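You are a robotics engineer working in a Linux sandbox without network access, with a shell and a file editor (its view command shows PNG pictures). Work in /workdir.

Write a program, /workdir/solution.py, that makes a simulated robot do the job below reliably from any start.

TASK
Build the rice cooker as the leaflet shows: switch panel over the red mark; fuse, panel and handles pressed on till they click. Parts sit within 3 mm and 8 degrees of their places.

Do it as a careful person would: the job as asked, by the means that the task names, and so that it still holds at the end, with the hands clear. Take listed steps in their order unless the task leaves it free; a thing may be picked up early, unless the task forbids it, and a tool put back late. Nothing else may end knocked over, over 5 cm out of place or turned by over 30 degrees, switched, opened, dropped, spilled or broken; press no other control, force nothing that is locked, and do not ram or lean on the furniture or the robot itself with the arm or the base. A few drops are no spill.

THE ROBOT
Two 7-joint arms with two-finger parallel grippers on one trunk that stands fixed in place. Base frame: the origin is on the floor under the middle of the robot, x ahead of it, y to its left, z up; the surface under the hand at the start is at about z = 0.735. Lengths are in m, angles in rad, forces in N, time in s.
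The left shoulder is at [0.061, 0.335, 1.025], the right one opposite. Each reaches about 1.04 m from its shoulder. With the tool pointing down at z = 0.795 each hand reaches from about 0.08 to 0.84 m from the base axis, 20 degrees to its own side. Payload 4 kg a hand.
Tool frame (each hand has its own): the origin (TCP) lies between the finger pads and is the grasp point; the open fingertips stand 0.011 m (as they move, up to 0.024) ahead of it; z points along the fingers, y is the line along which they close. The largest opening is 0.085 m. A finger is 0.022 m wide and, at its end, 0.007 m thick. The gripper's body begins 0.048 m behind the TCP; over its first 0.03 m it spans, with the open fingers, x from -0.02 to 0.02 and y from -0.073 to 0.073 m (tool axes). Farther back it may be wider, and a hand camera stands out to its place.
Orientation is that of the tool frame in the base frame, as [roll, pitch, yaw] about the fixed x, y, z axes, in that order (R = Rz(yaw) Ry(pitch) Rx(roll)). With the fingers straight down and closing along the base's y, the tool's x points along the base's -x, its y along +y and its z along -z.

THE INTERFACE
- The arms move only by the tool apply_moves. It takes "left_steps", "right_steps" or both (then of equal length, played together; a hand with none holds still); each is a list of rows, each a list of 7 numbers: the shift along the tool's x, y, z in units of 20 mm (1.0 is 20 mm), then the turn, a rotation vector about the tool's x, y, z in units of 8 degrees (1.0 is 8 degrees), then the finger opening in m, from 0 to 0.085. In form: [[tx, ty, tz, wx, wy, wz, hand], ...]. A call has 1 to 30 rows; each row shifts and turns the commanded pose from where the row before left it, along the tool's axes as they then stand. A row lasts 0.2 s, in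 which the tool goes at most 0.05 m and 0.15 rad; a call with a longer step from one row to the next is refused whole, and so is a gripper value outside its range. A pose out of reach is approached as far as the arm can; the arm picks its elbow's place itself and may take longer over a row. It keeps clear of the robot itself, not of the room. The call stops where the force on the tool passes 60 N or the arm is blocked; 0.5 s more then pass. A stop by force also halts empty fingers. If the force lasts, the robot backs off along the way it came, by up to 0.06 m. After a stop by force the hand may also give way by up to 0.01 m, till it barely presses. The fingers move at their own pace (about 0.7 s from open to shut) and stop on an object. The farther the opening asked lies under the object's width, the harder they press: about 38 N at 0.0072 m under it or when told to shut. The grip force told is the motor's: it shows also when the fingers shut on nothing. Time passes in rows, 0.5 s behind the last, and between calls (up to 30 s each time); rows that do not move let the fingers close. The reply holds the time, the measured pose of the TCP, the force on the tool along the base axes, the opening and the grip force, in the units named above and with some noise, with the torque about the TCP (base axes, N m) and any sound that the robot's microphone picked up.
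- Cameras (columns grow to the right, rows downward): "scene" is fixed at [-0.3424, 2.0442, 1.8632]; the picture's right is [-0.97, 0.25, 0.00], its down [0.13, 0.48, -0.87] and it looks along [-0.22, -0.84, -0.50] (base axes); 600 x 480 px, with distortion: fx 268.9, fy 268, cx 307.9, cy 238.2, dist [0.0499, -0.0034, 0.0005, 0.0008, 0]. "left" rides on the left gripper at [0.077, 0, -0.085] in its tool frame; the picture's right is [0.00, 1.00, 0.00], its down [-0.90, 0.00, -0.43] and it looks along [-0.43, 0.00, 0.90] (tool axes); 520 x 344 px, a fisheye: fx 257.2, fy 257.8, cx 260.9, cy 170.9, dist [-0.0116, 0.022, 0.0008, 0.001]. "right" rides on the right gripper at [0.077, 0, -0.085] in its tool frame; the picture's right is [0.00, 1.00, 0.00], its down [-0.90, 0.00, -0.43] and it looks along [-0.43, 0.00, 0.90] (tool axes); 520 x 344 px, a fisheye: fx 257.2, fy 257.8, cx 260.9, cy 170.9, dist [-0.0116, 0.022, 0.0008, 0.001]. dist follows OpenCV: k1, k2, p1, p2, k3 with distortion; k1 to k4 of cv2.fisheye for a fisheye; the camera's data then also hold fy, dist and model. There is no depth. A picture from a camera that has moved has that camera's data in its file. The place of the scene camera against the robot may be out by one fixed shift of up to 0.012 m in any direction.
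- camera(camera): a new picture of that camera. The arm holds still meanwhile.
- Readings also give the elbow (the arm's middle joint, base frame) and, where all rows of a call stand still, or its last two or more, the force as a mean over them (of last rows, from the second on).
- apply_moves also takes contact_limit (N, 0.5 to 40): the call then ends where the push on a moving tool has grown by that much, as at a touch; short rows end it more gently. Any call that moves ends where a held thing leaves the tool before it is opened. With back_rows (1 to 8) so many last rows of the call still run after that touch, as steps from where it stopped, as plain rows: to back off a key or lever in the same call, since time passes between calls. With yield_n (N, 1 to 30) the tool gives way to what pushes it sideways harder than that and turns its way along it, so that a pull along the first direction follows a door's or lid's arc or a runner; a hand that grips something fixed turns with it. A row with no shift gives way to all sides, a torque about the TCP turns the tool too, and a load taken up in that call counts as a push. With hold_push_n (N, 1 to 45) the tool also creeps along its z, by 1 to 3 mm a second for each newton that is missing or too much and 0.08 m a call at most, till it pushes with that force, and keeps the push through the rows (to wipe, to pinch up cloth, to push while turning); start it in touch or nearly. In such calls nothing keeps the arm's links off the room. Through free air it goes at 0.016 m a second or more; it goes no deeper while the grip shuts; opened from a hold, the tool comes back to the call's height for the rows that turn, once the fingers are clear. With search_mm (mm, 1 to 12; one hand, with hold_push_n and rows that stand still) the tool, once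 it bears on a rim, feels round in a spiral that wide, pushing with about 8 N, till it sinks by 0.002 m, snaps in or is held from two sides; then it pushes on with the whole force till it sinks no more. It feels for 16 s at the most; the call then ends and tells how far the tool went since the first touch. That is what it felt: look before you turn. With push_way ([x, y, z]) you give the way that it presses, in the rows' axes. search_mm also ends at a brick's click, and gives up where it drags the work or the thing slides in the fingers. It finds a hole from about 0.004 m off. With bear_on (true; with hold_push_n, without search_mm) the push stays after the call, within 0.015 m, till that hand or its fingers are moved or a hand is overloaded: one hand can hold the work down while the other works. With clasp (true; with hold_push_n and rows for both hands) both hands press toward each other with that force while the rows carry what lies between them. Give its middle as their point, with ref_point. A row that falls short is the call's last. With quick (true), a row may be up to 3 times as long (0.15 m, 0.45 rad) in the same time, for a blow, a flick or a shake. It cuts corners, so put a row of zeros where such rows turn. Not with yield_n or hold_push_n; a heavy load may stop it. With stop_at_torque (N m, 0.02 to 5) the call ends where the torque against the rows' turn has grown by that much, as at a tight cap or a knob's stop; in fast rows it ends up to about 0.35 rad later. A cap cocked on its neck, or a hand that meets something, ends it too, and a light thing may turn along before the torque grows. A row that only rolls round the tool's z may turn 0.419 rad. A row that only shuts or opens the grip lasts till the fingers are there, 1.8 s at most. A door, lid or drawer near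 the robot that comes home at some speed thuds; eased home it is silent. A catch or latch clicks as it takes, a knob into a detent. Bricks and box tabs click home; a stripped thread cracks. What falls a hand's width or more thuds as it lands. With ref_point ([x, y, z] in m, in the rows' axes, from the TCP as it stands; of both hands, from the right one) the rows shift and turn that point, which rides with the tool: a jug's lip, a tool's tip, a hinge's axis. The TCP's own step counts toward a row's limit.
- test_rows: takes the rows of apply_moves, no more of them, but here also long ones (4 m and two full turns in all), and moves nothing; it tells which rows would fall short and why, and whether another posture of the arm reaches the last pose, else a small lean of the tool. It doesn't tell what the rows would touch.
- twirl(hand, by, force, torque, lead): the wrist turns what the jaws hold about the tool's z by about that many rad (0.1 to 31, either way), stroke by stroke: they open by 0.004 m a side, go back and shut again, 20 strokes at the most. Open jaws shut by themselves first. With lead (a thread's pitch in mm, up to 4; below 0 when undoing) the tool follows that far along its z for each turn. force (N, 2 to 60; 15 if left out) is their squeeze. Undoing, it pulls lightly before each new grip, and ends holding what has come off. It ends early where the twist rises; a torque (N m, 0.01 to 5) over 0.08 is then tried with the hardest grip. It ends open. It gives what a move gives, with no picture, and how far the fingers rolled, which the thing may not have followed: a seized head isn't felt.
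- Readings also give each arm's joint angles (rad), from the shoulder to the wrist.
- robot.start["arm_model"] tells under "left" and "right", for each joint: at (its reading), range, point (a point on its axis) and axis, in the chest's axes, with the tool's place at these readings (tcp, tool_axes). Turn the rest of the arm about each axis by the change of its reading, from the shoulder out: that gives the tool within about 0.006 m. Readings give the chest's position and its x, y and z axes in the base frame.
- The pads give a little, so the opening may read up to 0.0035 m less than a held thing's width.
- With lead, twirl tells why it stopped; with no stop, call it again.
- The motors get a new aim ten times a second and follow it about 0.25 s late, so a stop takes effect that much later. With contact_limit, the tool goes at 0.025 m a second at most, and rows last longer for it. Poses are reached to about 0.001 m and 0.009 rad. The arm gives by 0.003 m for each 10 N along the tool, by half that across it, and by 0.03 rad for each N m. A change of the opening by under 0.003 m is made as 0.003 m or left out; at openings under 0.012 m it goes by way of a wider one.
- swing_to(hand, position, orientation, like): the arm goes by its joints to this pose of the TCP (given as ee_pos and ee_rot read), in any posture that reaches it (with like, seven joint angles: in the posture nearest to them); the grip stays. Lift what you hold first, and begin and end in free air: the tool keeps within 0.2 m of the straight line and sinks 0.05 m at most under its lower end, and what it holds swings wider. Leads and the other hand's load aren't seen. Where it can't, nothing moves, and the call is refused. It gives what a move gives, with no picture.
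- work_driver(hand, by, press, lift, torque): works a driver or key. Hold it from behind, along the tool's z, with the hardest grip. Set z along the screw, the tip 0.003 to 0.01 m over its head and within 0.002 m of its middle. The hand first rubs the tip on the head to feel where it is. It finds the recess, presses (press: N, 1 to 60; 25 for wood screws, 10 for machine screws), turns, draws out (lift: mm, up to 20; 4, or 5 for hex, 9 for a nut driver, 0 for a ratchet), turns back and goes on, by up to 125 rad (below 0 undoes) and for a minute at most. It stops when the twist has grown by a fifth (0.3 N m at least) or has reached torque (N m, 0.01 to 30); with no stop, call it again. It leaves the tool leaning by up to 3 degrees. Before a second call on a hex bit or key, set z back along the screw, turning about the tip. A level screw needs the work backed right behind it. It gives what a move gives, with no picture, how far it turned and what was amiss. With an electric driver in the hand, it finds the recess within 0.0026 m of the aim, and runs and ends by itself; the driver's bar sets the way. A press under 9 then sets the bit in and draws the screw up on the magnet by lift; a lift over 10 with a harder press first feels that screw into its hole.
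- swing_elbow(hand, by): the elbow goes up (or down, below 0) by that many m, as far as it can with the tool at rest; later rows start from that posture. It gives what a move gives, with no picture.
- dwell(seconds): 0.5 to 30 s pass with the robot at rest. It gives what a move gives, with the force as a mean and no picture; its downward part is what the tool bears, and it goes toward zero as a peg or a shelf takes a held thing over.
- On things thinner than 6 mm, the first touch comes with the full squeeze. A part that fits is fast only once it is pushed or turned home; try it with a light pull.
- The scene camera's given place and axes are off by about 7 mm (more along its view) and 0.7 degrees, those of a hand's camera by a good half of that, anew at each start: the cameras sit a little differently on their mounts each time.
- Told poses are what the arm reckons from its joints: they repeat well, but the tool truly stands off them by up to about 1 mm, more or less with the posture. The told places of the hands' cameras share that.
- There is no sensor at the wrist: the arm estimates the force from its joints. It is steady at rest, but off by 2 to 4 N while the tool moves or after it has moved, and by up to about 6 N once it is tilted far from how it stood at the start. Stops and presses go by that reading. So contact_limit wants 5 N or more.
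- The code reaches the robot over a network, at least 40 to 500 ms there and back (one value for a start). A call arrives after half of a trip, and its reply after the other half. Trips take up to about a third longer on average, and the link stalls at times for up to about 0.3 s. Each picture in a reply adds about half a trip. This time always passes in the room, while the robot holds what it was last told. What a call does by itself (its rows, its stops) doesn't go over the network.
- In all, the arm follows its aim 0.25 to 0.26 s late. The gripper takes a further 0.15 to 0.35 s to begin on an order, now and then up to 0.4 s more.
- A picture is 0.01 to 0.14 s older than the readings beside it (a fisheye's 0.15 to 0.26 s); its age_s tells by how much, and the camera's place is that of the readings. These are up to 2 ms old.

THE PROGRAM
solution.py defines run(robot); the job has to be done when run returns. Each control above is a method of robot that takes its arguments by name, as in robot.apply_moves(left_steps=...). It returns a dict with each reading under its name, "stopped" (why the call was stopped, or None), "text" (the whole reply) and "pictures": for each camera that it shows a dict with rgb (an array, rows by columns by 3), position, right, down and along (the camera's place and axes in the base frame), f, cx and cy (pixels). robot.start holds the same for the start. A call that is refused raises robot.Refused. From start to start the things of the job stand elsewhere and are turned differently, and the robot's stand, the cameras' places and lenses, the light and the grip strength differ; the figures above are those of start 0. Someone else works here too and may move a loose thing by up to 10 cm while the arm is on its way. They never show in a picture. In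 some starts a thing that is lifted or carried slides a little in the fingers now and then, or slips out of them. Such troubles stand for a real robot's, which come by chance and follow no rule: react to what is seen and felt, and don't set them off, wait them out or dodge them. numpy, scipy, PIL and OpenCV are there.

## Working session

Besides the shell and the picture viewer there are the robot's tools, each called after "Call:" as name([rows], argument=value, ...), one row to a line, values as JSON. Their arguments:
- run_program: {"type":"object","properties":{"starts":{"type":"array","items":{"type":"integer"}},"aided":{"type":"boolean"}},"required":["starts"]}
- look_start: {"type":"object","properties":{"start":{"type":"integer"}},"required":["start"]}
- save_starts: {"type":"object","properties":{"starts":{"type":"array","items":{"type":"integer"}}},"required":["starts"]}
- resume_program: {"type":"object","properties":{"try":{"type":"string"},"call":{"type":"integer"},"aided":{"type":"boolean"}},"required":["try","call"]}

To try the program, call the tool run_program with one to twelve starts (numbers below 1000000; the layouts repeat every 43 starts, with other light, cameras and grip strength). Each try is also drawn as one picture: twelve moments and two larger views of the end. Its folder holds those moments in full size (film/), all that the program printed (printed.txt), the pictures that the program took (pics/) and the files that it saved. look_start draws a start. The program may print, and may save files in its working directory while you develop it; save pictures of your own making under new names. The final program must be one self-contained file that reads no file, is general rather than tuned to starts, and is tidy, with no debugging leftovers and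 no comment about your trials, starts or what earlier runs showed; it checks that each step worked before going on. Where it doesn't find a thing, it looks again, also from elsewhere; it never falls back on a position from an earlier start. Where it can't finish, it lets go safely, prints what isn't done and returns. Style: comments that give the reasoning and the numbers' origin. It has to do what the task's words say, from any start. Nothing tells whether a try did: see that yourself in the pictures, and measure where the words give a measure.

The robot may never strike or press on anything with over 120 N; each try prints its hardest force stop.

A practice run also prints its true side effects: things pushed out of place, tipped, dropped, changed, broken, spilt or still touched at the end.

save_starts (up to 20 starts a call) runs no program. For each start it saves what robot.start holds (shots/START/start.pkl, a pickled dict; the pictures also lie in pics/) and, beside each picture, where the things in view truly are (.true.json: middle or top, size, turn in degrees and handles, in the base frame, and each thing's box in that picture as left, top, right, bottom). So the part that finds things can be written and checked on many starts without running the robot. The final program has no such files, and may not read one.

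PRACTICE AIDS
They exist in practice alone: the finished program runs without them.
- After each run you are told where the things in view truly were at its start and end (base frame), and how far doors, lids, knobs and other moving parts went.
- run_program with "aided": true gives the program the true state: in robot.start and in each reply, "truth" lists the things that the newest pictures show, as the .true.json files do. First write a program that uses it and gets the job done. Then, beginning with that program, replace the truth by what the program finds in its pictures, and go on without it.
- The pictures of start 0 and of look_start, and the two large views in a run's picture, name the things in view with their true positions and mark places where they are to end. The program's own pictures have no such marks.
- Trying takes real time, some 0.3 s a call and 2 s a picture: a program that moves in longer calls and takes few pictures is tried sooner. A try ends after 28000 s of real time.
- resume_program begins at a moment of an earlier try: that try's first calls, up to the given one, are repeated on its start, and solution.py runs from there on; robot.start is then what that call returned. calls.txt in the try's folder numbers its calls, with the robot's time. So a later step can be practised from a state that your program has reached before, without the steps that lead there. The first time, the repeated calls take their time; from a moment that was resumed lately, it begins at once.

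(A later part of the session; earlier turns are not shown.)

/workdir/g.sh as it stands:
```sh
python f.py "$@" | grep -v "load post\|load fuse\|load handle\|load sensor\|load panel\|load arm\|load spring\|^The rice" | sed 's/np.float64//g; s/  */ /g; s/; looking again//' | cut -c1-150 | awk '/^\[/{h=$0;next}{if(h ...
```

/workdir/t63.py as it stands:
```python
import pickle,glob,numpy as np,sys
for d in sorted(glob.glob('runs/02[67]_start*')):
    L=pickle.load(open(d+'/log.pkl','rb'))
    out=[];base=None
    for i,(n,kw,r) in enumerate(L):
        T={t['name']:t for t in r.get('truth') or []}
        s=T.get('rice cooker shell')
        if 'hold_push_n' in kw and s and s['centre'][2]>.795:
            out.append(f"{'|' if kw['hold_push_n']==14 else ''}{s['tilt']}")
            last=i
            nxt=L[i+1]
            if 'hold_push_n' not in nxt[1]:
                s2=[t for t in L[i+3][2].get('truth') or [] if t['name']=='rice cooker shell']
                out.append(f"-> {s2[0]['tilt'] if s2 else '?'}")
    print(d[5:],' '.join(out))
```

Call:
run_program(starts=[141,148,174,175,176,177,178,179,180,181,182,183], aided=true)

```text
start 141: the program ran to its end; ended at 1277 s after 701 calls; force stops 0; side effects: none; picture: runs/031_start141/film.png
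truly, at the start (base frame, m): rice cooker base middle [0.592, -0.158, 0.748], turned -180.0 degrees; ceramic post middle [0.445, -0.195, 0.746], turned -64.0 degrees; ceramic post middle [0.737, -0.147, 0.746], turned -16.0 degrees; ceramic post middle [0.608, 0.024, 0.746], turned 43.0 degrees; switch arm middle [0.609, -0.286, 0.739], turned -101.0 degrees; sensor spring middle [0.707, -0.076, 0.741], turned -131.0 degrees; heating plate middle [0.504, 0.144, 0.745], turned -57.0 degrees; rice cooker shell middle [0.741, 0.089, 0.785], turned -93.0 degrees; inner pot middle [0.765, -0.41, 0.78], turned -90.0 degrees; rice cooker lid middle [0.586, -0.444, 0.756], turned 96.0 degrees; thermal fuse middle [0.711, -0.259, 0.741], turned 17.0 degrees; switch panel middle [0.509, -0.29, 0.743], turned 104.0 degrees; side handle middle [0.55, 0.004, 0.744], turned 166.0 degrees; side handle middle [0.457, -0.097, 0.744], turned 97.0 degrees; steel thumb nut middle [0.53, 0.263, 0.741], turned -90.0 degrees; steel thumb nut middle [0.585, 0.263, 0.741], turned -90.0 degrees
truly, at the end (base frame, m): rice cooker base middle [0.593, -0.159, 0.748], turned -179.0 degrees; heating plate middle [0.592, -0.159, 0.764], turned -60.0 degrees; rice cooker shell middle [0.593, -0.149, 0.801], turned 178.0 degrees; inner pot middle [0.593, -0.159, 0.818], turned -91.0 degrees; rice cooker lid middle [0.593, -0.159, 0.877], turned 94.0 degrees; switch panel middle [0.595, -0.067, 0.787], turned -180.0 degrees; side handle middle [0.498, -0.156, 0.83], turned 178.0 degrees; motor end bell middle [0.575, 0.343, 0.754], turned 0.0 degrees; motor stator middle [0.575, 0.428, 0.753], turned 0.0 degrees; front fan guard middle [0.75, 0.321, 0.754], turned 0.0 degrees; motor rotor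 middle [0.805, 0.458, 0.8], turned -90.0 degrees; guard cap middle [0.805, 0.531, 0.742], turned -90.0 degrees
end 701 1276 left 0

start 148: the program ran to its end; ended at 1394 s after 736 calls; force stops 0; side effects: none; picture: runs/031_start148/film.png
truly, at the start (base frame, m): rice cooker base middle [0.693, -0.102, 0.748], turned -174.0 degrees; ceramic post middle [0.392, -0.198, 0.746], turned 97.0 degrees; ceramic post middle [0.458, -0.192, 0.746], turned 125.0 degrees; ceramic post middle [0.385, -0.107, 0.746], turned -118.0 degrees; switch arm middle [0.571, -0.324, 0.739], turned 98.0 degrees; sensor spring middle [0.57, -0.149, 0.741], turned 157.0 degrees; heating plate middle [0.453, 0.184, 0.745], turned 63.0 degrees; pot sensor middle [0.526, -0.054, 0.743], turned 17.0 degrees; rice cooker shell middle [0.695, 0.127, 0.785], turned -91.0 degrees; inner pot middle [0.708, -0.358, 0.78], turned -88.0 degrees; rice cooker lid middle [0.435, -0.397, 0.756], turned 92.0 degrees; thermal fuse middle [0.66, -0.239, 0.741], turned 31.0 degrees; switch panel middle [0.54, -0.226, 0.743], turned 44.0 degrees; side handle middle [0.486, 0.062, 0.744], turned 150.0 degrees; side handle middle [0.467, -0.085, 0.744], turned -178.0 degrees; steel thumb nut middle [0.535, 0.313, 0.741], turned -90.0 degrees
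truly, at the end (base frame, m): rice cooker base middle [0.693, -0.102, 0.748], turned -174.0 degrees; rice cooker shell middle [0.693, -0.094, 0.801], turned -174.0 degrees; inner pot middle [0.693, -0.104, 0.818], turned -82.0 degrees; rice cooker lid middle [0.693, -0.103, 0.877], turned 54.0 degrees; switch panel middle [0.684, -0.013, 0.787], turned -174.0 degrees; side handle middle [0.788, -0.094, 0.83], turned -174.0 degrees; side handle middle [0.6, -0.114, 0.83], turned -174.0 degrees; motor end bell middle [0.525, 0.393, 0.754], turned 0.0 degrees; motor stator middle [0.525, 0.478, 0.753], turned 0.0 degrees; front fan guard middle [0.7, 0.371, 0.754], turned 0.0 degrees; motor rotor middle [0.755, 0.508, 0.8], turned -90.0 degrees; guard cap middle [0.755, 0.581, 0.742], turned -90.0 degrees
end 736 1394 left 0

start 174: the program ran to its end; ended at 1341 s after 705 calls; force stops 0; side effects: none; picture: runs/031_start174/film.png
truly, at the start (base frame, m): rice cooker base middle [0.635, -0.089, 0.748], turned -86.0 degrees; ceramic post middle [0.405, 0.075, 0.746], turned 158.0 degrees; ceramic post middle [0.775, -0.044, 0.746], turned -128.0 degrees; switch arm middle [0.49, -0.24, 0.739], turned -2.0 degrees; sensor spring middle [0.683, -0.223, 0.741], turned 172.0 degrees; heating plate middle [0.471, 0.179, 0.745], turned -178.0 degrees; pot sensor middle [0.373, -0.185, 0.743], turned -18.0 degrees; rice cooker shell middle [0.675, 0.123, 0.785], turned -88.0 degrees; inner pot middle [0.715, -0.384, 0.78], turned -90.0 degrees; rice cooker lid middle [0.465, -0.403, 0.756], turned 152.0 degrees; thermal fuse middle [0.447, 0.047, 0.741], turned -175.0 degrees; switch panel middle [0.547, -0.223, 0.743], turned -95.0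 degrees; side handle middle [0.751, -0.247, 0.744], turned -133.0 degrees; side handle middle [0.44, -0.154, 0.744], turned 139.0 degrees; steel thumb nut middle [0.48, 0.313, 0.741], turned -90.0 degrees; steel thumb nut middle [0.535, 0.313, 0.741], turned -90.0 degrees
truly, at the end (base frame, m): rice cooker base middle [0.636, -0.089, 0.748], turned -86.0 degrees; heating plate middle [0.637, -0.089, 0.764], turned 153.0 degrees; pot sensor middle [0.636, -0.09, 0.771], turned -15.0 degrees; rice cooker shell middle [0.628, -0.09, 0.801], turned -86.0 degrees; inner pot middle [0.637, -0.09, 0.818], turned -86.0 degrees; rice cooker lid middle [0.638, -0.09, 0.877], turned 156.0 degrees; switch panel middle [0.546, -0.096, 0.787], turned -86.0 degrees; side handle middle [0.631, 0.005, 0.83], turned 95.0 degrees; motor end bell middle [0.525, 0.393, 0.754], turned 0.0 degrees; motor stator middle [0.525, 0.478, 0.753], turned 0.0 degrees; front fan guard middle [0.7, 0.371, 0.754], turned 0.0 degrees; motor rotor middle [0.755, 0.508, 0.8], turned -90.0 degrees; guard cap middle [0.755, 0.581, 0.742], turned -90.0 degrees
end 705 1341 left 0

start 175: the program ran to its end; ended at 1967 s after 974 calls; force stops 0; side effects: none; picture: runs/031_start175/film.png
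truly, at the start (base frame, m): rice cooker base middle [0.605, -0.081, 0.748], turned -96.0 degrees; ceramic post middle [0.447, -0.1, 0.746], turned 25.0 degrees; ceramic post middle [0.332, -0.259, 0.746], turned 54.0 degrees; ceramic post middle [0.48, -0.181, 0.746], turned 170.0 degrees; switch arm middle [0.358, -0.116, 0.739], turned -62.0 degrees; sensor spring middle [0.683, -0.25, 0.741], turned 24.0 degrees; heating plate middle [0.341, 0.12, 0.745], turned 111.0 degrees; pot sensor middle [0.433, -0.219, 0.743], turned 137.0 degrees; rice cooker shell middle [0.685, 0.155, 0.785], turned -82.0 degrees; inner pot middle [0.711, -0.359, 0.78], turned -89.0 degrees; rice cooker lid middle [0.528, -0.36, 0.756], turned -90.0 degrees; thermal fuse middle [0.732, -0.108, 0.741], turned -44.0 degrees; switch panel middle [0.658, -0.202, 0.763], turned 2.0 degrees; side handle middle [0.733, -0.179, 0.744], turned -162.0 degrees; side handle middle [0.547, -0.218, 0.744], turned -99.0 degrees; steel thumb nut middle [0.48, 0.313, 0.741], turned -90.0 degrees
truly, at the end (base frame, m): rice cooker base middle [0.612, -0.076, 0.748], turned -95.0 degrees; switch arm middle [0.567, -0.089, 0.76], turned -178.0 degrees; sensor spring middle [0.683, -0.25, 0.741], turned 24.0 degrees; heating plate middle [0.341, 0.12, 0.745], turned 111.0 degrees; pot sensor middle [0.433, -0.219, 0.743], turned 137.0 degrees; rice cooker shell middle [0.685, 0.155, 0.785], turned -82.0 degrees; inner pot middle [0.711, -0.359, 0.78], turned -89.0 degrees; rice cooker lid middle [0.528, -0.36, 0.756], turned -90.0 degrees; switch panel middle [0.658, -0.202, 0.763], turned 2.0 degrees; side handle middle [0.733, -0.179, 0.744], turned -162.0 degrees; side handle middle [0.547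, -0.218, 0.744], turned -99.0 degrees; motor end bell middle [0.525, 0.393, 0.754], turned 0.0 degrees; motor stator middle [0.525, 0.478, 0.753], turned 0.0 degrees; steel thumb nut middle [0.48, 0.313, 0.741], turned -90.0 degrees; spacer sleeve middle [0.48, 0.543, 0.741], turned -90.0 degrees; steel thumb nut middle [0.535, 0.313, 0.741], turned -90.0 degrees
end 974 1966 left 10

start 176: the program ran to its end; ended at 1423 s after 902 calls; force stops 0; side effects: none; picture: runs/031_start176/film.png
truly, at the start (base frame, m): rice cooker base middle [0.659, -0.142, 0.748], turned -96.0 degrees; ceramic post middle [0.605, -0.006, 0.746], turned 8.0 degrees; ceramic post middle [0.523, -0.006, 0.746], turned -91.0 degrees; ceramic post middle [0.455, -0.049, 0.746], turned -43.0 degrees; switch arm middle [0.44, -0.19, 0.739], turned -30.0 degrees; sensor spring middle [0.792, -0.131, 0.741], turned 58.0 degrees; heating plate middle [0.508, 0.125, 0.745], turned -146.0 degrees; pot sensor middle [0.81, -0.294, 0.743], turned 108.0 degrees; rice cooker shell middle [0.751, 0.08, 0.785], turned -90.0 degrees; inner pot middle [0.738, -0.427, 0.78], turned -95.0 degrees; rice cooker lid middle [0.463, -0.388, 0.756], turned -139.0 degrees; thermal fuse middle [0.799, -0.066, 0.741], turned -113.0 degrees; switch panel middle [0.517, -0.215, 0.743], turned 54.0 degrees; side handle middle [0.527, -0.118, 0.744], turned -25.0 degrees; side handle middle [0.732, -0.288, 0.744], turned 139.0 degrees; steel thumb nut middle [0.53, 0.263, 0.741], turned -90.0 degrees
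truly, at the end (base frame, m): rice cooker base middle [0.662, -0.14, 0.748], turned -99.0 degrees; heating plate middle [0.662, -0.14, 0.764], turned -99.0 degrees; rice cooker shell middle [0.652, -0.139, 0.801], turned -99.0 degrees; inner pot middle [0.661, -0.141, 0.818], turned -90.0 degrees; rice cooker lid middle [0.661, -0.138, 0.877], turned -134.0 degrees; switch panel middle [0.571, -0.125, 0.787], turned -99.0 degrees; motor end bell middle [0.575, 0.343, 0.754], turned 0.0 degrees; motor stator middle [0.575, 0.428, 0.753], turned 0.0 degrees; steel thumb nut middle [0.585, 0.263, 0.741], turned -90.0 degrees; front fan guard middle [0.75, 0.321, 0.754], turned 0.0 degrees; motor rotor middle [0.805, 0.458, 0.8], turned -90.0 degrees; guard cap middle [0.805, 0.531, 0.742], turned -90.0 degrees
end 902 1423 left 0

start 177: the program ran to its end; ended at 1228 s after 713 calls; force stops 0; side effects: none; picture: runs/031_start177/film.png
truly, at the start (base frame, m): rice cooker base middle [0.605, -0.098, 0.748], turned -90.0 degrees; ceramic post middle [0.44, -0.114, 0.746], turned 84.0 degrees; ceramic post middle [0.575, -0.228, 0.746], turned 152.0 degrees; ceramic post middle [0.45, 0.055, 0.746], turned 47.0 degrees; switch arm middle [0.364, -0.139, 0.739], turned 25.0 degrees; heating plate middle [0.445, 0.185, 0.745], turned -67.0 degrees; pot sensor middle [0.745, -0.146, 0.743], turned -49.0 degrees; rice cooker shell middle [0.693, 0.14, 0.785], turned -91.0 degrees; inner pot middle [0.708, -0.368, 0.78], turned -91.0 degrees; rice cooker lid middle [0.354, -0.349, 0.756], turned 92.0 degrees; thermal fuse middle [0.536, 0.035, 0.741], turned 4.0 degrees; switch panel middle [0.72, -0.236, 0.743], turned 137.0 degrees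; side handle middle [0.435, -0.018, 0.744], turned 13.0 degrees; side handle middle [0.508, -0.222, 0.744], turned -63.0 degrees; steel thumb nut middle [0.535, 0.313, 0.741], turned -90.0 degrees; steel thumb nut middle [0.48, 0.313, 0.741], turned -90.0 degrees
truly, at the end (base frame, m): rice cooker base middle [0.605, -0.099, 0.748], turned -90.0 degrees; heating plate middle [0.606, -0.099, 0.764], turned -91.0 degrees; rice cooker shell middle [0.597, -0.099, 0.801], turned -90.0 degrees; inner pot middle [0.606, -0.099, 0.818], turned -92.0 degrees; rice cooker lid middle [0.606, -0.099, 0.877], turned 91.0 degrees; switch panel middle [0.515, -0.098, 0.787], turned -90.0 degrees; side handle middle [0.606, -0.194, 0.83], turned -91.0 degrees; motor end bell middle [0.525, 0.393, 0.754], turned 0.0 degrees; motor stator middle [0.525, 0.478, 0.753], turned 0.0 degrees; steel thumb nut middle [0.48, 0.313, 0.741], turned -90.0 degrees; steel thumb nut middle [0.535, 0.313, 0.741], turned -90.0 degrees; front fan guard middle [0.7, 0.371, 0.754], turned 0.0 degrees; motor rotor middle [0.755, 0.508, 0.8], turned -90.0 degrees; guard cap middle [0.755, 0.581, 0.742], turned -90.0 degrees
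end 713 1228 left 0

start 178: the program ran to its end; ended at 1334 s after 739 calls; force stops 0; side effects: none; picture: runs/031_start178/film.png
truly, at the start (base frame, m): rice cooker base middle [0.614, -0.105, 0.748], turned -90.0 degrees; ceramic post middle [0.508, -0.083, 0.746], turned 165.0 degrees; ceramic post middle [0.388, -0.126, 0.746], turned -87.0 degrees; ceramic post middle [0.734, -0.249, 0.746], turned 50.0 degrees; switch arm middle [0.477, -0.192, 0.739], turned -114.0 degrees; sensor spring middle [0.408, -0.022, 0.741], turned -162.0 degrees; heating plate middle [0.474, 0.191, 0.745], turned 12.0 degrees; pot sensor middle [0.746, -0.088, 0.743], turned 18.0 degrees; rice cooker shell middle [0.679, 0.161, 0.785], turned -86.0 degrees; inner pot middle [0.687, -0.376, 0.78], turned -97.0 degrees; rice cooker lid middle [0.427, -0.351, 0.756], turned 137.0 degrees; thermal fuse middle [0.615, 0.018, 0.741], turned 176.0 degrees; switch panel middle [0.681, -0.244, 0.743], turned 167.0 degrees; side handle middle [0.458, 0.05, 0.744], turned 78.0 degrees; side handle middle [0.603, -0.24, 0.744], turned 120.0 degrees; steel thumb nut middle [0.535, 0.313, 0.741], turned -90.0 degrees
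truly, at the end (base frame, m): rice cooker base middle [0.615, -0.105, 0.748], turned -90.0 degrees; heating plate middle [0.615, -0.105, 0.764], turned 30.0 degrees; pot sensor middle [0.615, -0.105, 0.771], turned 19.0 degrees; rice cooker shell middle [0.605, -0.106, 0.801], turned -90.0 degrees; inner pot middle [0.615, -0.106, 0.818], turned -97.0 degrees; rice cooker lid middle [0.614, -0.106, 0.877], turned 137.0 degrees; switch panel middle [0.523, -0.106, 0.787], turned -90.0 degrees; side handle middle [0.614, -0.011, 0.83], turned 90.0 degrees; motor end bell middle [0.525, 0.393, 0.754], turned 0.0 degrees; motor stator middle [0.525, 0.478, 0.753], turned 0.0 degrees; front fan guard middle [0.7, 0.371, 0.754], turned 0.0 degrees; motor rotor middle [0.755, 0.508, 0.8], turned -90.0 degrees; guard cap middle [0.755, 0.581, 0.742], turned -90.0 degrees
end 739 1334 left 0

start 179: the program ran to its end; ended at 1204 s after 669 calls; force stops 0; side effects: none; picture: runs/031_start179/film.png
truly, at the start (base frame, m): rice cooker base middle [0.614, -0.105, 0.748], turned -90.0 degrees; ceramic post middle [0.4, 0.104, 0.746], turned -19.0 degrees; ceramic post middle [0.545, 0.109, 0.746], turned 28.0 degrees; ceramic post middle [0.72, 0.018, 0.746], turned -148.0 degrees; switch arm middle [0.485, -0.127, 0.739], turned -6.0 degrees; sensor spring middle [0.663, -0.218, 0.741], turned 94.0 degrees; heating plate middle [0.503, 0.208, 0.745], turned 171.0 degrees; pot sensor middle [0.518, -0.227, 0.743], turned -114.0 degrees; rice cooker shell middle [0.69, 0.159, 0.785], turned -90.0 degrees; inner pot middle [0.692, -0.365, 0.78], turned -102.0 degrees; rice cooker lid middle [0.343, -0.298, 0.756], turned -139.0 degrees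; thermal fuse middle [0.76, -0.129, 0.741], turned -133.0 degrees; switch panel middle [0.768, -0.234, 0.743], turned -92.0 degrees; side handle middle [0.484, 0.048, 0.744], turned 127.0 degrees; side handle middle [0.416, -0.092, 0.744], turned 1.0 degrees; steel thumb nut middle [0.535, 0.313, 0.741], turned -90.0 degrees
truly, at the end (base frame, m): rice cooker base middle [0.615, -0.105, 0.748], turned -90.0 degrees; heating plate middle [0.616, -0.105, 0.764], turned 149.0 degrees; pot sensor middle [0.616, -0.105, 0.771], turned -117.0 degrees; rice cooker shell middle [0.606, -0.104, 0.801], turned -91.0 degrees; inner pot middle [0.615, -0.105, 0.818], turned -102.0 degrees; rice cooker lid middle [0.615, -0.105, 0.877], turned -155.0 degrees; switch panel middle [0.524, -0.103, 0.787], turned -90.0 degrees; side handle middle [0.617, -0.01, 0.83], turned 90.0 degrees; side handle middle [0.614, -0.199, 0.83], turned -91.0 degrees; motor end bell middle [0.525, 0.393, 0.754], turned 0.0 degrees; motor stator middle [0.525, 0.478, 0.753], turned 0.0 degrees; front fan guard middle [0.7, 0.371, 0.754], turned 0.0 degrees; motor rotor middle [0.755, 0.508, 0.8], turned -90.0 degrees; guard cap middle [0.755, 0.581, 0.742], turned -90.0 degrees
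end 669 1204 left 0

start 180: the program ran to its end; ended at 4244 s after 2486 calls; force stops 0; side effects: none; picture: runs/031_start180/film.png
truly, at the start (base frame, m): rice cooker base middle [0.667, -0.093, 0.748], turned -85.0 degrees; ceramic post middle [0.703, -0.248, 0.746], turned 163.0 degrees; ceramic post middle [0.525, 0.036, 0.746], turned -56.0 degrees; ceramic post middle [0.625, 0.025, 0.746], turned -84.0 degrees; switch arm middle [0.53, -0.102, 0.739], turned 35.0 degrees; sensor spring middle [0.662, -0.226, 0.741], turned 80.0 degrees; heating plate middle [0.411, 0.12, 0.745], turned 42.0 degrees; pot sensor middle [0.793, -0.138, 0.743], turned -96.0 degrees; rice cooker shell middle [0.751, 0.13, 0.785], turned -90.0 degrees; inner pot middle [0.74, -0.359, 0.78], turned -85.0 degrees; rice cooker lid middle [0.464, -0.279, 0.756], turned -102.0 degrees; thermal fuse middle [0.79, -0.083, 0.741], turned -41.0 degrees; switch panel middle [0.769, -0.222, 0.743], turned -40.0 degrees; side handle middle [0.59, 0.185, 0.744], turned -179.0 degrees; side handle middle [0.424, -0.14, 0.744], turned -143.0 degrees; steel thumb nut middle [0.53, 0.313, 0.741], turned -90.0 degrees
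truly, at the end (base frame, m): rice cooker base middle [0.668, -0.093, 0.748], turned -84.0 degrees; rice cooker shell middle [0.659, -0.094, 0.801], turned -81.0 degrees; inner pot middle [0.668, -0.094, 0.818], turned -92.0 degrees; rice cooker lid middle [0.464, -0.279, 0.756], turned -102.0 degrees; switch panel middle [0.578, -0.107, 0.787], turned -84.0 degrees; side handle middle [0.654, 0.001, 0.83], turned 99.0 degrees; side handle middle [0.683, -0.186, 0.83], turned -82.0 degrees; rice cooker leaflet middle [0.946, -0.105, 0.868], turned -90.0 degrees; steel thumb nut middle [0.585, 0.313, 0.741], turned -90.0 degrees; steel thumb nut middle [0.53, 0.313, 0.741], turned -90.0 degrees; front fan guard middle [0.75, 0.371, 0.754], turned 0.0 degrees; motor end bell middle [0.575, 0.393, 0.754], turned 0.0 degrees
solution.py:60: RuntimeWarning: overflow encountered in matmul
  return frame(-pose[:3, :3].T @ pose[:3, 3], pose[:3, :3].T)
  s = (x.conj() * x).real
  r = _umath_linalg.det(a, signature=signature)
ositive determinant (left-handed or null coordinate frame) in rotation matrix 0: [[2.6376e+170 7.8362e+171 0.0000e+000]
 [7.8362e+171 2.3281e+173 0.0000e+000]
 [0.0000e+000 0.0000e+000 1.0000e+000]].

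end 2486 4244 left 1

start 181: the program ran to its end; ended at 1385 s after 722 calls; force stops 0; side effects: none; picture: runs/031_start181/film.png
truly, at the start (base frame, m): rice cooker base middle [0.614, -0.105, 0.748], turned -90.0 degrees; ceramic post middle [0.644, -0.235, 0.746], turned -75.0 degrees; ceramic post middle [0.364, 0.024, 0.746], turned 166.0 degrees; ceramic post middle [0.424, -0.09, 0.746], turned 111.0 degrees; switch arm middle [0.439, -0.152, 0.739], turned -116.0 degrees; sensor spring middle [0.714, -0.273, 0.741], turned -92.0 degrees; heating plate middle [0.442, 0.154, 0.745], turned 160.0 degrees; pot sensor middle [0.499, -0.05, 0.743], turned 8.0 degrees; rice cooker shell middle [0.694, 0.15, 0.785], turned -90.0 degrees; inner pot middle [0.674, -0.395, 0.78], turned 176.0 degrees; rice cooker lid middle [0.362, -0.341, 0.756], turned 0.0 degrees; thermal fuse middle [0.447, -0.015, 0.741], turned 141.0 degrees; switch panel middle [0.739, -0.155, 0.743], turned -68.0 degrees; side handle middle [0.372, -0.062, 0.744], turned 48.0 degrees; side handle middle [0.548, -0.227, 0.744], turned 130.0 degrees; steel thumb nut middle [0.48, 0.313, 0.741], turned -90.0 degrees
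truly, at the end (base frame, m): rice cooker base middle [0.615, -0.104, 0.748], turned -90.0 degrees; heating plate middle [0.616, -0.104, 0.764], turned 151.0 degrees; rice cooker shell middle [0.606, -0.104, 0.801], turned -90.0 degrees; inner pot middle [0.616, -0.105, 0.818], turned 177.0 degrees; rice cooker lid middle [0.615, -0.104, 0.877], turned 1.0 degrees; switch panel middle [0.524, -0.104, 0.787], turned -90.0 degrees; side handle middle [0.615, -0.01, 0.83], turned 90.0 degrees; side handle middle [0.616, -0.199, 0.83], turned 90.0 degrees; motor end bell middle [0.525, 0.393, 0.754], turned 0.0 degrees; motor stator middle [0.525, 0.478, 0.753], turned 0.0 degrees; steel thumb nut middle [0.535, 0.313, 0.741], turned -90.0 degrees; front fan guard middle [0.7, 0.371, 0.754], turned 0.0 degrees; motor rotor middle [0.755, 0.508, 0.8], turned -90.0 degrees; guard cap middle [0.755, 0.581, 0.742], turned -90.0 degrees
end 722 1385 left 0

start 182: the program ran to its end; ended at 1167 s after 735 calls; force stops 0; side effects: none; picture: runs/031_start182/film.png
truly, at the start (base frame, m): rice cooker base middle [0.612, -0.104, 0.748], turned -93.0 degrees; ceramic post middle [0.499, -0.056, 0.746], turned -108.0 degrees; ceramic post middle [0.413, 0.121, 0.746], turned -72.0 degrees; switch arm middle [0.379, -0.111, 0.739], turned 108.0 degrees; sensor spring middle [0.583, -0.222, 0.741], turned 7.0 degrees; heating plate middle [0.53, 0.161, 0.745], turned -90.0 degrees; pot sensor middle [0.7, -0.234, 0.743], turned -168.0 degrees; rice cooker shell middle [0.701, 0.13, 0.785], turned -90.0 degrees; inner pot middle [0.682, -0.389, 0.78], turned -89.0 degrees; rice cooker lid middle [0.373, -0.345, 0.756], turned 82.0 degrees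; thermal fuse middle [0.761, -0.274, 0.741], turned 11.0 degrees; switch panel middle [0.481, -0.171, 0.743], turned -98.0 degrees; side handle middle [0.538, 0.034, 0.744], turned -8.0 degrees; side handle middle [0.507, -0.249, 0.744], turned 106.0 degrees; steel thumb nut middle [0.48, 0.313, 0.741], turned -90.0 degrees; steel thumb nut middle [0.535, 0.313, 0.741], turned -90.0 degrees
truly, at the end (base frame, m): rice cooker base middle [0.612, -0.102, 0.748], turned -92.0 degrees; heating plate middle [0.612, -0.103, 0.764], turned -92.0 degrees; rice cooker shell middle [0.602, -0.102, 0.801], turned -92.0 degrees; inner pot middle [0.611, -0.102, 0.818], turned -90.0 degrees; rice cooker lid middle [0.611, -0.103, 0.877], turned 81.0 degrees; switch panel middle [0.52, -0.1, 0.787], turned -92.0 degrees; side handle middle [0.614, -0.008, 0.83], turned -91.0 degrees; motor end bell middle [0.525, 0.393, 0.754], turned 0.0 degrees; motor stator middle [0.525, 0.478, 0.753], turned 0.0 degrees; steel thumb nut middle [0.535, 0.313, 0.741], turned -90.0 degrees; front fan guard middle [0.7, 0.371, 0.754], turned 0.0 degrees; motor rotor middle [0.755, 0.508, 0.8], turned -90.0 degrees; guard cap middle [0.755, 0.581, 0.742], turned -90.0 degrees
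end 735 1167 left 0

start 183: the program ran to its end; ended at 1360 s after 770 calls; force stops 0; side effects: none; picture: runs/031_start183/film.png
truly, at the start (base frame, m): rice cooker base middle [0.604, -0.101, 0.748], turned -96.0 degrees; ceramic post middle [0.459, -0.013, 0.746], turned -115.0 degrees; ceramic post middle [0.359, -0.006, 0.746], turned 171.0 degrees; ceramic post middle [0.341, 0.048, 0.746], turned 10.0 degrees; switch arm middle [0.745, -0.028, 0.739], turned 33.0 degrees; sensor spring middle [0.436, 0.049, 0.741], turned 142.0 degrees; heating plate middle [0.527, 0.15, 0.745], turned -92.0 degrees; pot sensor middle [0.743, -0.224, 0.743], turned -6.0 degrees; rice cooker shell middle [0.701, 0.13, 0.785], turned -90.0 degrees; inner pot middle [0.68, -0.348, 0.78], turned -81.0 degrees; rice cooker lid middle [0.366, -0.244, 0.756], turned -75.0 degrees; thermal fuse middle [0.735, -0.103, 0.741], turned 80.0 degrees; switch panel middle [0.739, -0.171, 0.743], turned 27.0 degrees; side handle middle [0.447, -0.086, 0.744], turned -55.0 degrees; side handle middle [0.556, 0.045, 0.744], turned 35.0 degrees; steel thumb nut middle [0.535, 0.313, 0.741], turned -90.0 degrees
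truly, at the end (base frame, m): rice cooker base middle [0.604, -0.1, 0.748], turned -96.0 degrees; heating plate middle [0.604, -0.101, 0.764], turned -96.0 degrees; pot sensor middle [0.605, -0.101, 0.771], turned -10.0 degrees; rice cooker shell middle [0.595, -0.1, 0.801], turned -95.0 degrees; inner pot middle [0.605, -0.102, 0.818], turned -86.0 degrees; rice cooker lid middle [0.604, -0.101, 0.877], turned -80.0 degrees; switch panel middle [0.513, -0.092, 0.787], turned -95.0 degrees; side handle middle [0.613, -0.007, 0.83], turned 85.0 degrees; motor end bell middle [0.525, 0.393, 0.754], turned 0.0 degrees; motor stator middle [0.525, 0.478, 0.753], turned 0.0 degrees; front fan guard middle [0.7, 0.371, 0.754], turned 0.0 degrees; motor rotor middle [0.755, 0.508, 0.8], turned -90.0 degrees; guard cap middle [0.755, 0.581, 0.742], turned -90.0 degrees
end 770 1360 left 0
```

```bash
cd /workdir && sh g.sh 031:175 | head -70; echo; sh g.sh 031:180 | head -70; python t63.py 2>/dev/null | head -0; sed -i "s/runs\/02\[67\]_start/runs\/031_start/" t63.py; python t63.py
```

```text
===== 031_start175
 search shell [(0.41, 693, 160, 785, 0), (0.07, 681, 95, 785, 0)]
 found shell 0.41 [693. 160. 785.] [0. 0. 1.]
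 search base [(0.6, 606, -80, 748, 0)]
 found base 0.60 [606. -80. 748.] [0. 0. 1.]
[65] t=154 ceramic post SEAT left w15 [448. -99. 746.] h-90 l0 -> [589. -42. 743.] h-96 l0
 [84] host base 0.48/131 d[-2.7 1.4 0. ] r[ 0. 0. -0.1] | t-e [ 2.1 -1.8 0. ] tilt 0
 [91] host base 0.34/264 d[0.1 1.1 0. ] r[0. 0. 1.2] | t-e [ 0. -2.9 0. ] tilt 0
the base is not where it was
 still shell [ 0.48 1478. ]
 search shell [(0.48, 694, 155, 785, 0), (0.1, 701, 92, 785, 0)]
 search heating plate [(0.62, 344, 120, 744, 0), (0.31, 677, 139, 744, 0)]
 found heating plate 0.62 [344. 120. 744.] [0. 0. 1.]
 search shell [(0.42, 692, 159, 785, 0), (0.08, 681, 94, 785, 0)]
 found shell 0.42 [692. 159. 785.] [0. 0. 1.]
 check post 0.41/64, base 0.31/194, shell 0.49/228 (3)
 [137] host base 0.22/119 d[ 1.5 -0.7 0. ] r[0. 0. 0.4] | t-e [-2.3 0.3 0. ] tilt 0
the base is not where it was
 still shell [ 0.46 1372. ]
 search shell [(0.46, 693, 155, 785, 0), (0.15, 665, 148, 785, 0)]
 search heating plate [(0.55, 344, 119, 744, 0), (0.29, 679, 137, 744, 0)]
 search ceramic post [(0.61, 587, -43, 754, 0), (0.61, 587, -43, 754, 0), (0.59, 609, 151, 743, 90), (0.51, 608, 127, 746, 0)]
 found ceramic post 0.61 [587. -43. 754.] [0. 0. 1.]
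 search shell [(0.42, 692, 159, 785, 0), (0.07, 688, 96, 785, 0)]
 found shell 0.42 [692. 159. 785.] [0. 0. 1.]
 search heating plate [(0.64, 344, 120, 744, 0)]
 found heating plate 0.64 [344. 120. 744.] [0. 0. 1.]
 search ceramic post [(0.61, 587, -43, 754, 0), (0.61, 587, -43, 754, 0), (0.43, 399, 90, 743, 90), (0.4, 404, 86, 762, 90)]
 found ceramic post 0.61 [587. -43. 754.] [0. 0. 1.]
 check base 0.37/205, shell 0.53/232, post 0.37/65 (3)
 [185] host base 0.20/119 d[ 0.9 -2. 0. ] r[0. 0. 0.3] | t-e [-1.6 1.7 0. ] tilt 0
the base is not where it was
 still shell [ 0.43 1376. ]
 search shell [(0.44, 693, 155, 785, 0), (0.13, 697, 95, 785, 0)]
 search heating plate [(0.58, 344, 120, 744, 0), (0.28, 685, 136, 744, 0)]
 search shell [(0.39, 694, 159, 785, 0), (0.08, 682, 95, 785, 0)]
 search heating plate [(0.62, 345, 120, 744, 0), (0.25, 678, 142, 744, 0)]
 found heating plate 0.62 [345. 120. 744.] [0. 0. 1.]
 search ceramic post [(0.6, 587, -43, 754, 0), (0.59, 587, -43, 754, 0), (0.57, 611, 141, 743, 90), (0.39, 366, 50, 762, 90)]
 found ceramic post 0.60 [587. -43. 754.] [0. 0. 1.]
 check base 0.32/182, post 0.35/65 (2)
 [233] host base 0.20/119 d[ 0.7 -1.1 0. ] r[0. 0. 0.] | t-e [-1.5 0.7 0. ] tilt 0
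the base is not where it was
 search shell [(0.46, 692, 155, 785, 0), (0.13, 699, 95, 785, 0)]
 search heating plate [(0.59, 343, 120, 744, 0), (0.3, 683, 136, 744, 0)]
 search shell [(0.41, 694, 157, 785, 0), (0.08, 688, 96, 785, 0)]
 found shell 0.41 [694. 157. 785.] [0. 0. 1.]
 search heating plate [(0.6, 344, 120, 744, 0)]
 found heating plate 0.60 [344. 120. 744.] [0. 0. 1.]
[389] t=800 switch arm SEAT left w9 [ 384. -101. 739.] h27 l0 -> [604. -81. 743.] h-5 l0
 check lid 0.29/128 (4)
 [408] host base 0.36/221 d[1. 0.9 0. ] r[0. 0. 1.6] | t-e [-1.7 -0.6 0. ] tilt 0
the base is not where it was
 [410] apply_moves stopped in row 5 (left hand): the held thing left the tool; the commanded pose is now the measured one {'open': (0.0, 0.0852)}
the switch arm has slipped out of the fingers
 search shell [(0.52, 695, 155, 785, 0), (0.12, 698, 94, 785, 0)]
 search heating plate [(0.55, 344, 118, 744, 0), (0.34, 677, 140, 744, 0)]
 search switch arm [(0.73, 421, -97, 739, 0), (0.54, 608, 134, 739, 0), (0.45, 611, 124, 739, 0), (0.41, 369, -120, 739, 0)]
 found switch arm 0.73 [421. -97. 739.] [0. 0. 1.]
 search shell [(0.46, 692, 158, 785, 0), (0.08, 687, 97, 785, 0)]
 found shell 0.46 [692. 158. 785.] [0. 0. 1.]
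 search heating plate [(0.56, 344, 119, 744, 0)]
 found heating plate 0.56 [344. 119. 744.] [0. 0. 1.]
[454] t=934 switch arm SEAT left w9 [420. -96. 739.] h18 l0 -> [604. -81. 743.] h-5 l0
 check lid 0.33/144 (4)
 [471] host base 0.38/225 d[0.7 0.6 0. ] r[0. 0. 1.7] | t-e [-2. -0.7 0. ] tilt 0
the base is not where it was
 search shell [(0.5, 695, 155, 785, 0), (0.1, 699, 92, 785, 0)]
 search heating plate [(0.51, 344, 118, 744, 0), (0.32, 677, 140, 744, 0)]
 search shell [(0.44, 693, 159, 785, 0), (0.08, 688, 90, 785, 0)]

===== 031_start180
[22] t=45 ceramic post SEAT right w15 [625. 23. 746.] h90 l7 -> [709. -91. 743.] h80 l7
 lower 8.2 True
 slide 0
 lower 7.3 True
 lower 8.7 True
 trial [ 0. -0.9]
 [58] seat post 0.46/63 d[ 0.1 -0.6 0. ] r[0. 0. 0.] | t-e [0.5 0.4 0. ] tilt 0
[67] t=144 ceramic post SEAT right w15 [525. 34. 746.] h165 l0 -> [643. -57. 743.] h171 l0
 check handle 0.59/78, post 0.34/65 (4)
[91] t=177 ceramic post SEAT right w15 [ 703. -250. 746.] h90 l0 -> [ 650. -130. 743.] h96 l0
 faces False z agree 1.0 y agree 1.0
[235] t=417 heating plate SEAT left w52 [411. 118. 744.] h-123 l7 -> [667. -92. 755.] h-9 l7
 lower 6.8 True
 slide 0
 lower 7.6 True
 lower 7.7 True
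 lower 10.2 True
 trial [0. 0.9]
[338] t=610 shell SEAT left w5 [760. 128. 785.] h-135 l0 -> [668. -92. 751.] h-129 l0
 centre shell [ 0.2 -0.5] [0.2 1.6] [0.2 0.6]
[375] t=672 side handle SEAT right w46 [ 424. -140. 743.] h-143 l0 -> [ 678. -188. 821.] h-84 l0
 centre shell [ 0.6 -1.4] [1.2 0.3] [ 0.9 -0.5]
[416] t=737 side handle SEAT left w46 [590. 183. 743.] h-179 l0 -> [655. 2. 821.] h97 l0
 centre shell [ 0.3 -0.3] [0.2 1.4] [0.3 0.6]
[460] t=818 inner pot down right w8 [ 739. -359. 780.] h-135 l25 -> [410. 50. 735.] h-135 l25
 [470] load pot 0.72/195 d[-0.3 -3.4 3.7] r[3.1 0. 0. ] | t-e [ 0.4 0.6 -0.6] tilt 3
[482] t=853 switch panel down right w46 [ 769. -222. 743.] h51 l40 -> [ 650. -310. 735.] h-150 l50
the right hand has no clear way
 centre shell [0.1 0.2] [0.2 1.4] [0.2 0.8]
[566] t=996 switch panel SEAT left w46 [590. 110. 763.] h-90 l7 -> [ 577. -105. 759.] h7 l7
 push 27 True
 [620] host shell 0.67/306 d[-0.4 2.7 0. ] r[0. 0. 1.7] | t-e [-0.6 -0.5 0. ] tilt 0
 centre shell [ 0.9 -0.9] [0.9 0.6] [ 0.9 -0.2]
 centre shell [ 1.1 -1.1] [0.8 0.6] [ 1. -0.2]
 centre shell [ 0.3 -0.9] [0.3 0.7] [ 0.3 -0.1]
[659] t=1161 inner pot SEAT right w8 [411. 47. 780.] h-90 l25 -> [668. -94. 780.] h-96 l25
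 lower -1.9 False
 [687] seat pot 0.75/216 d[-2.3 -0.1 0. ] r[0. 0. 0.] | t-e [ 1.5 -0.8 -0.7] tilt 0
 centre inner pot [2.1 0.7] [1.5 0.8] [1.8 0.7]
 centre inner pot [1.9 1.1] [1.7 0.9] [1.8 1. ]
 centre inner pot [2. 0.8] [1.4 0.7] [1.7 0.8]
 centre inner pot [1.9 0.9] [1.6 0.9] [1.8 0.9]
 centre inner pot [1.8 0.9] [1.5 0.7] [1.6 0.8]
 centre inner pot [2. 0.9] [1.5 0.8] [1.7 0.8]
 centre inner pot [1.9 1. ] [1.6 0.9] [1.7 0.9]
 centre inner pot [1.9 0.7] [1.4 0.8] [1.7 0.8]
 centre inner pot [1.9 0.7] [1.5 0.8] [1.7 0.7]
 centre inner pot [1.9 0.9] [1.5 0.8] [1.7 0.9]
 centre inner pot [2. 0.7] [1.4 0.6] [1.7 0.7]
 centre inner pot [1.9 0.7] [1.6 0.8] [1.7 0.8]
 centre inner pot [1.9 0.7] [1.6 0.7] [1.8 0.7]
 centre inner pot [1.9 1. ] [1.8 0.8] [1.9 0.9]
 centre inner pot [1.9 0.9] [1.5 0.8] [1.7 0.8]
 centre inner pot [1.9 1. ] [1.5 0.8] [1.7 0.9]
 centre inner pot [1.9 0.7] [1.6 0.8] [1.7 0.8]
 centre inner pot [2. 0.9] [1.5 0.8] [1.7 0.9]
 centre inner pot [1.8 0.9] [1.3 0.7] [1.6 0.8]
 centre inner pot [2. 0.7] [1.5 0.9] [1.8 0.8]
 centre inner pot [1.9 0.9] [1.5 0.9] [1.7 0.9]
 centre inner pot [2. 0.8] [1.5 0.9] [1.7 0.8]
 centre inner pot [1.9 1. ] [1.5 0.7] [1.7 0.8]
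 centre inner pot [1.9 1. ] [1.5 0.8] [1.7 0.9]
 centre inner pot [2. 0.8] [1.7 0.7] [1.8 0.8]
 centre inner pot [2. 0.7] [1.7 0.8] [1.8 0.8]
 centre inner pot [1.9 1. ] [1.6 0.9] [1.7 0.9]
 centre inner pot [1.9 0.8] [1.5 0.7] [1.7 0.8]
 centre inner pot [1.9 0.8] [1.4 0.7] [1.6 0.8]
 centre inner pot [1.9 0.9] [1.6 0.7] [1.7 0.8]
 centre inner pot [1.9 0.9] [1.4 0.9] [1.6 0.9]
031_start141 |0 0 0 0 -> 0 |0 0 1 -> 0 |3 3 3 3 -> 3
031_start148 |0 0 0 -> 0 |1 1 1 -> 0 |0 0 0 -> 0
031_start174 |0 0 0 0 -> 0 |0 0 0 0 -> 0 |0 0 0 -> 0
031_start175 
031_start176 |0 0 0 0 0 -> 0 |0 1 1 -> 0 |0 0 0 0 -> 0
031_start177 |0 0 0 -> 0 |0 0 0 0 -> 0 |0 0 0 -> 0
031_start178 |0 0 0 0 -> 0 |0 0 1 -> 0 |0 0 0 -> 0
031_start179 |0 0 0 0 -> 0 |0 0 0 0 -> 0 |0 0 0 0 0 -> 0
031_start180 |0 0 0 0 -> 0 |0 0 0 0 -> 0 |1 1 1 1 1 -> 0
031_start181 |0 0 0 0 -> 0 |0 0 0 -> 0 |0 0 0 0 -> 0
031_start182 |0 0 0 -> 0 |0 0 -> 0 |0 0 0 -> 0
031_start183 |0 0 0 -> 0 |0 0 0 -> 0 |0 0 0 0 -> 0
```

```bash
cd /workdir && wc -l src/*.py && cat b.sh build.py && cat src/p0_head.py
```

```text
   158 src/dev.py
    86 src/p0_head.py
   385 src/p1_shapes.py
   257 src/p2_vision.py
   238 src/p2b_find.py
   197 src/p3_arm.py
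   325 src/p4_plan.py
   605 src/p5_job.py
    36 src/x.py
  2287 total
cd /workdir && python build.py p0_head p1_shapes p2_vision p2b_find p3_arm p4_plan p5_job dev "$@" && python -m py_compile solution.py
import sys
parts=sys.argv[1:]
open('/workdir/solution.py','w').write(''.join(open(f'/workdir/src/{p}.py').read() for p in parts))
"""Build the rice cooker of the leaflet, part by part.

The program keeps a model of the bench: every part is a few boxes and tubes with a pose.
The hand cameras find the parts by their outlines and colours, and each pose is fitted
anew just before the part is gripped or something is put on it. A small planner chooses
hand, grip and way so that nothing is touched; a part that lies on its side, or that no
single grip can bring to its seat, is first stood on a free spot of the bench. Every part
is looked at in its seat before the next one is fetched.

Lengths are in metres (MM turns millimetres into them), poses are 4 x 4 matrices in the
robot's base frame.
"""
import copy
import heapq
import itertools
from collections import Counter, namedtuple
from contextlib import contextmanager, suppress
from functools import cache, cached_property

import cv2
import numpy as np
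from scipy.spatial.transform import Rotation

MM = 0.001
DEG = np.pi / 180
X, Y, Z = np.eye(3)
BENCH_Z = 0.735                       # the top of the bench, as the task gives it


class Trouble(Exception):
    """A step did not come off; the text says what was seen or felt."""


# ---------------------------------------------------------------- poses

def turn(vector):
    """The rotation matrix of a rotation vector."""
    return cv2.Rodrigues(np.asarray(vector, float))[0]


def turn_vector(matrix):
    return Rotation.from_matrix(matrix).as_rotvec()


def frame(origin=(0, 0, 0), axes=np.eye(3)):
    pose = np.eye(4)
    pose[:3, :3], pose[:3, 3] = axes, origin
    return pose


def spin(angle):
    return frame(axes=turn(angle * Z))


def raised(pose, height):
    return frame(height * Z) @ pose


def inverse(pose):
    return frame(-pose[:3, :3].T @ pose[:3, 3], pose[:3, :3].T)


def carry(pose, points):
    """Points given in the pose's own axes, in the outer frame."""
    return points @ pose[:3, :3].T + pose[:3, 3]


def nudged(pose, step, axes, pivot):
    """The pose shifted by step[:3] and turned about the pivot by step[3:], both in these axes."""
    rotation = turn(axes @ step[3:])
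    return frame(pivot - rotation @ pivot + axes @ step[:3], rotation) @ pose


def apart(a, b):
    """The distance and the angle between two poses."""
    cosine = (np.trace(a[:3, :3].T @ b[:3, :3]) - 1) / 2
    return np.linalg.norm(a[:3, 3] - b[:3, 3]), np.arccos(np.clip(cosine, -1, 1))


def unit(vectors):
    return vectors / (np.linalg.norm(vectors, axis=-1, keepdims=True) + 1e-12)


def polar(radius, degrees):
    return radius * np.cos(degrees * DEG), radius * np.sin(degrees * DEG)
```

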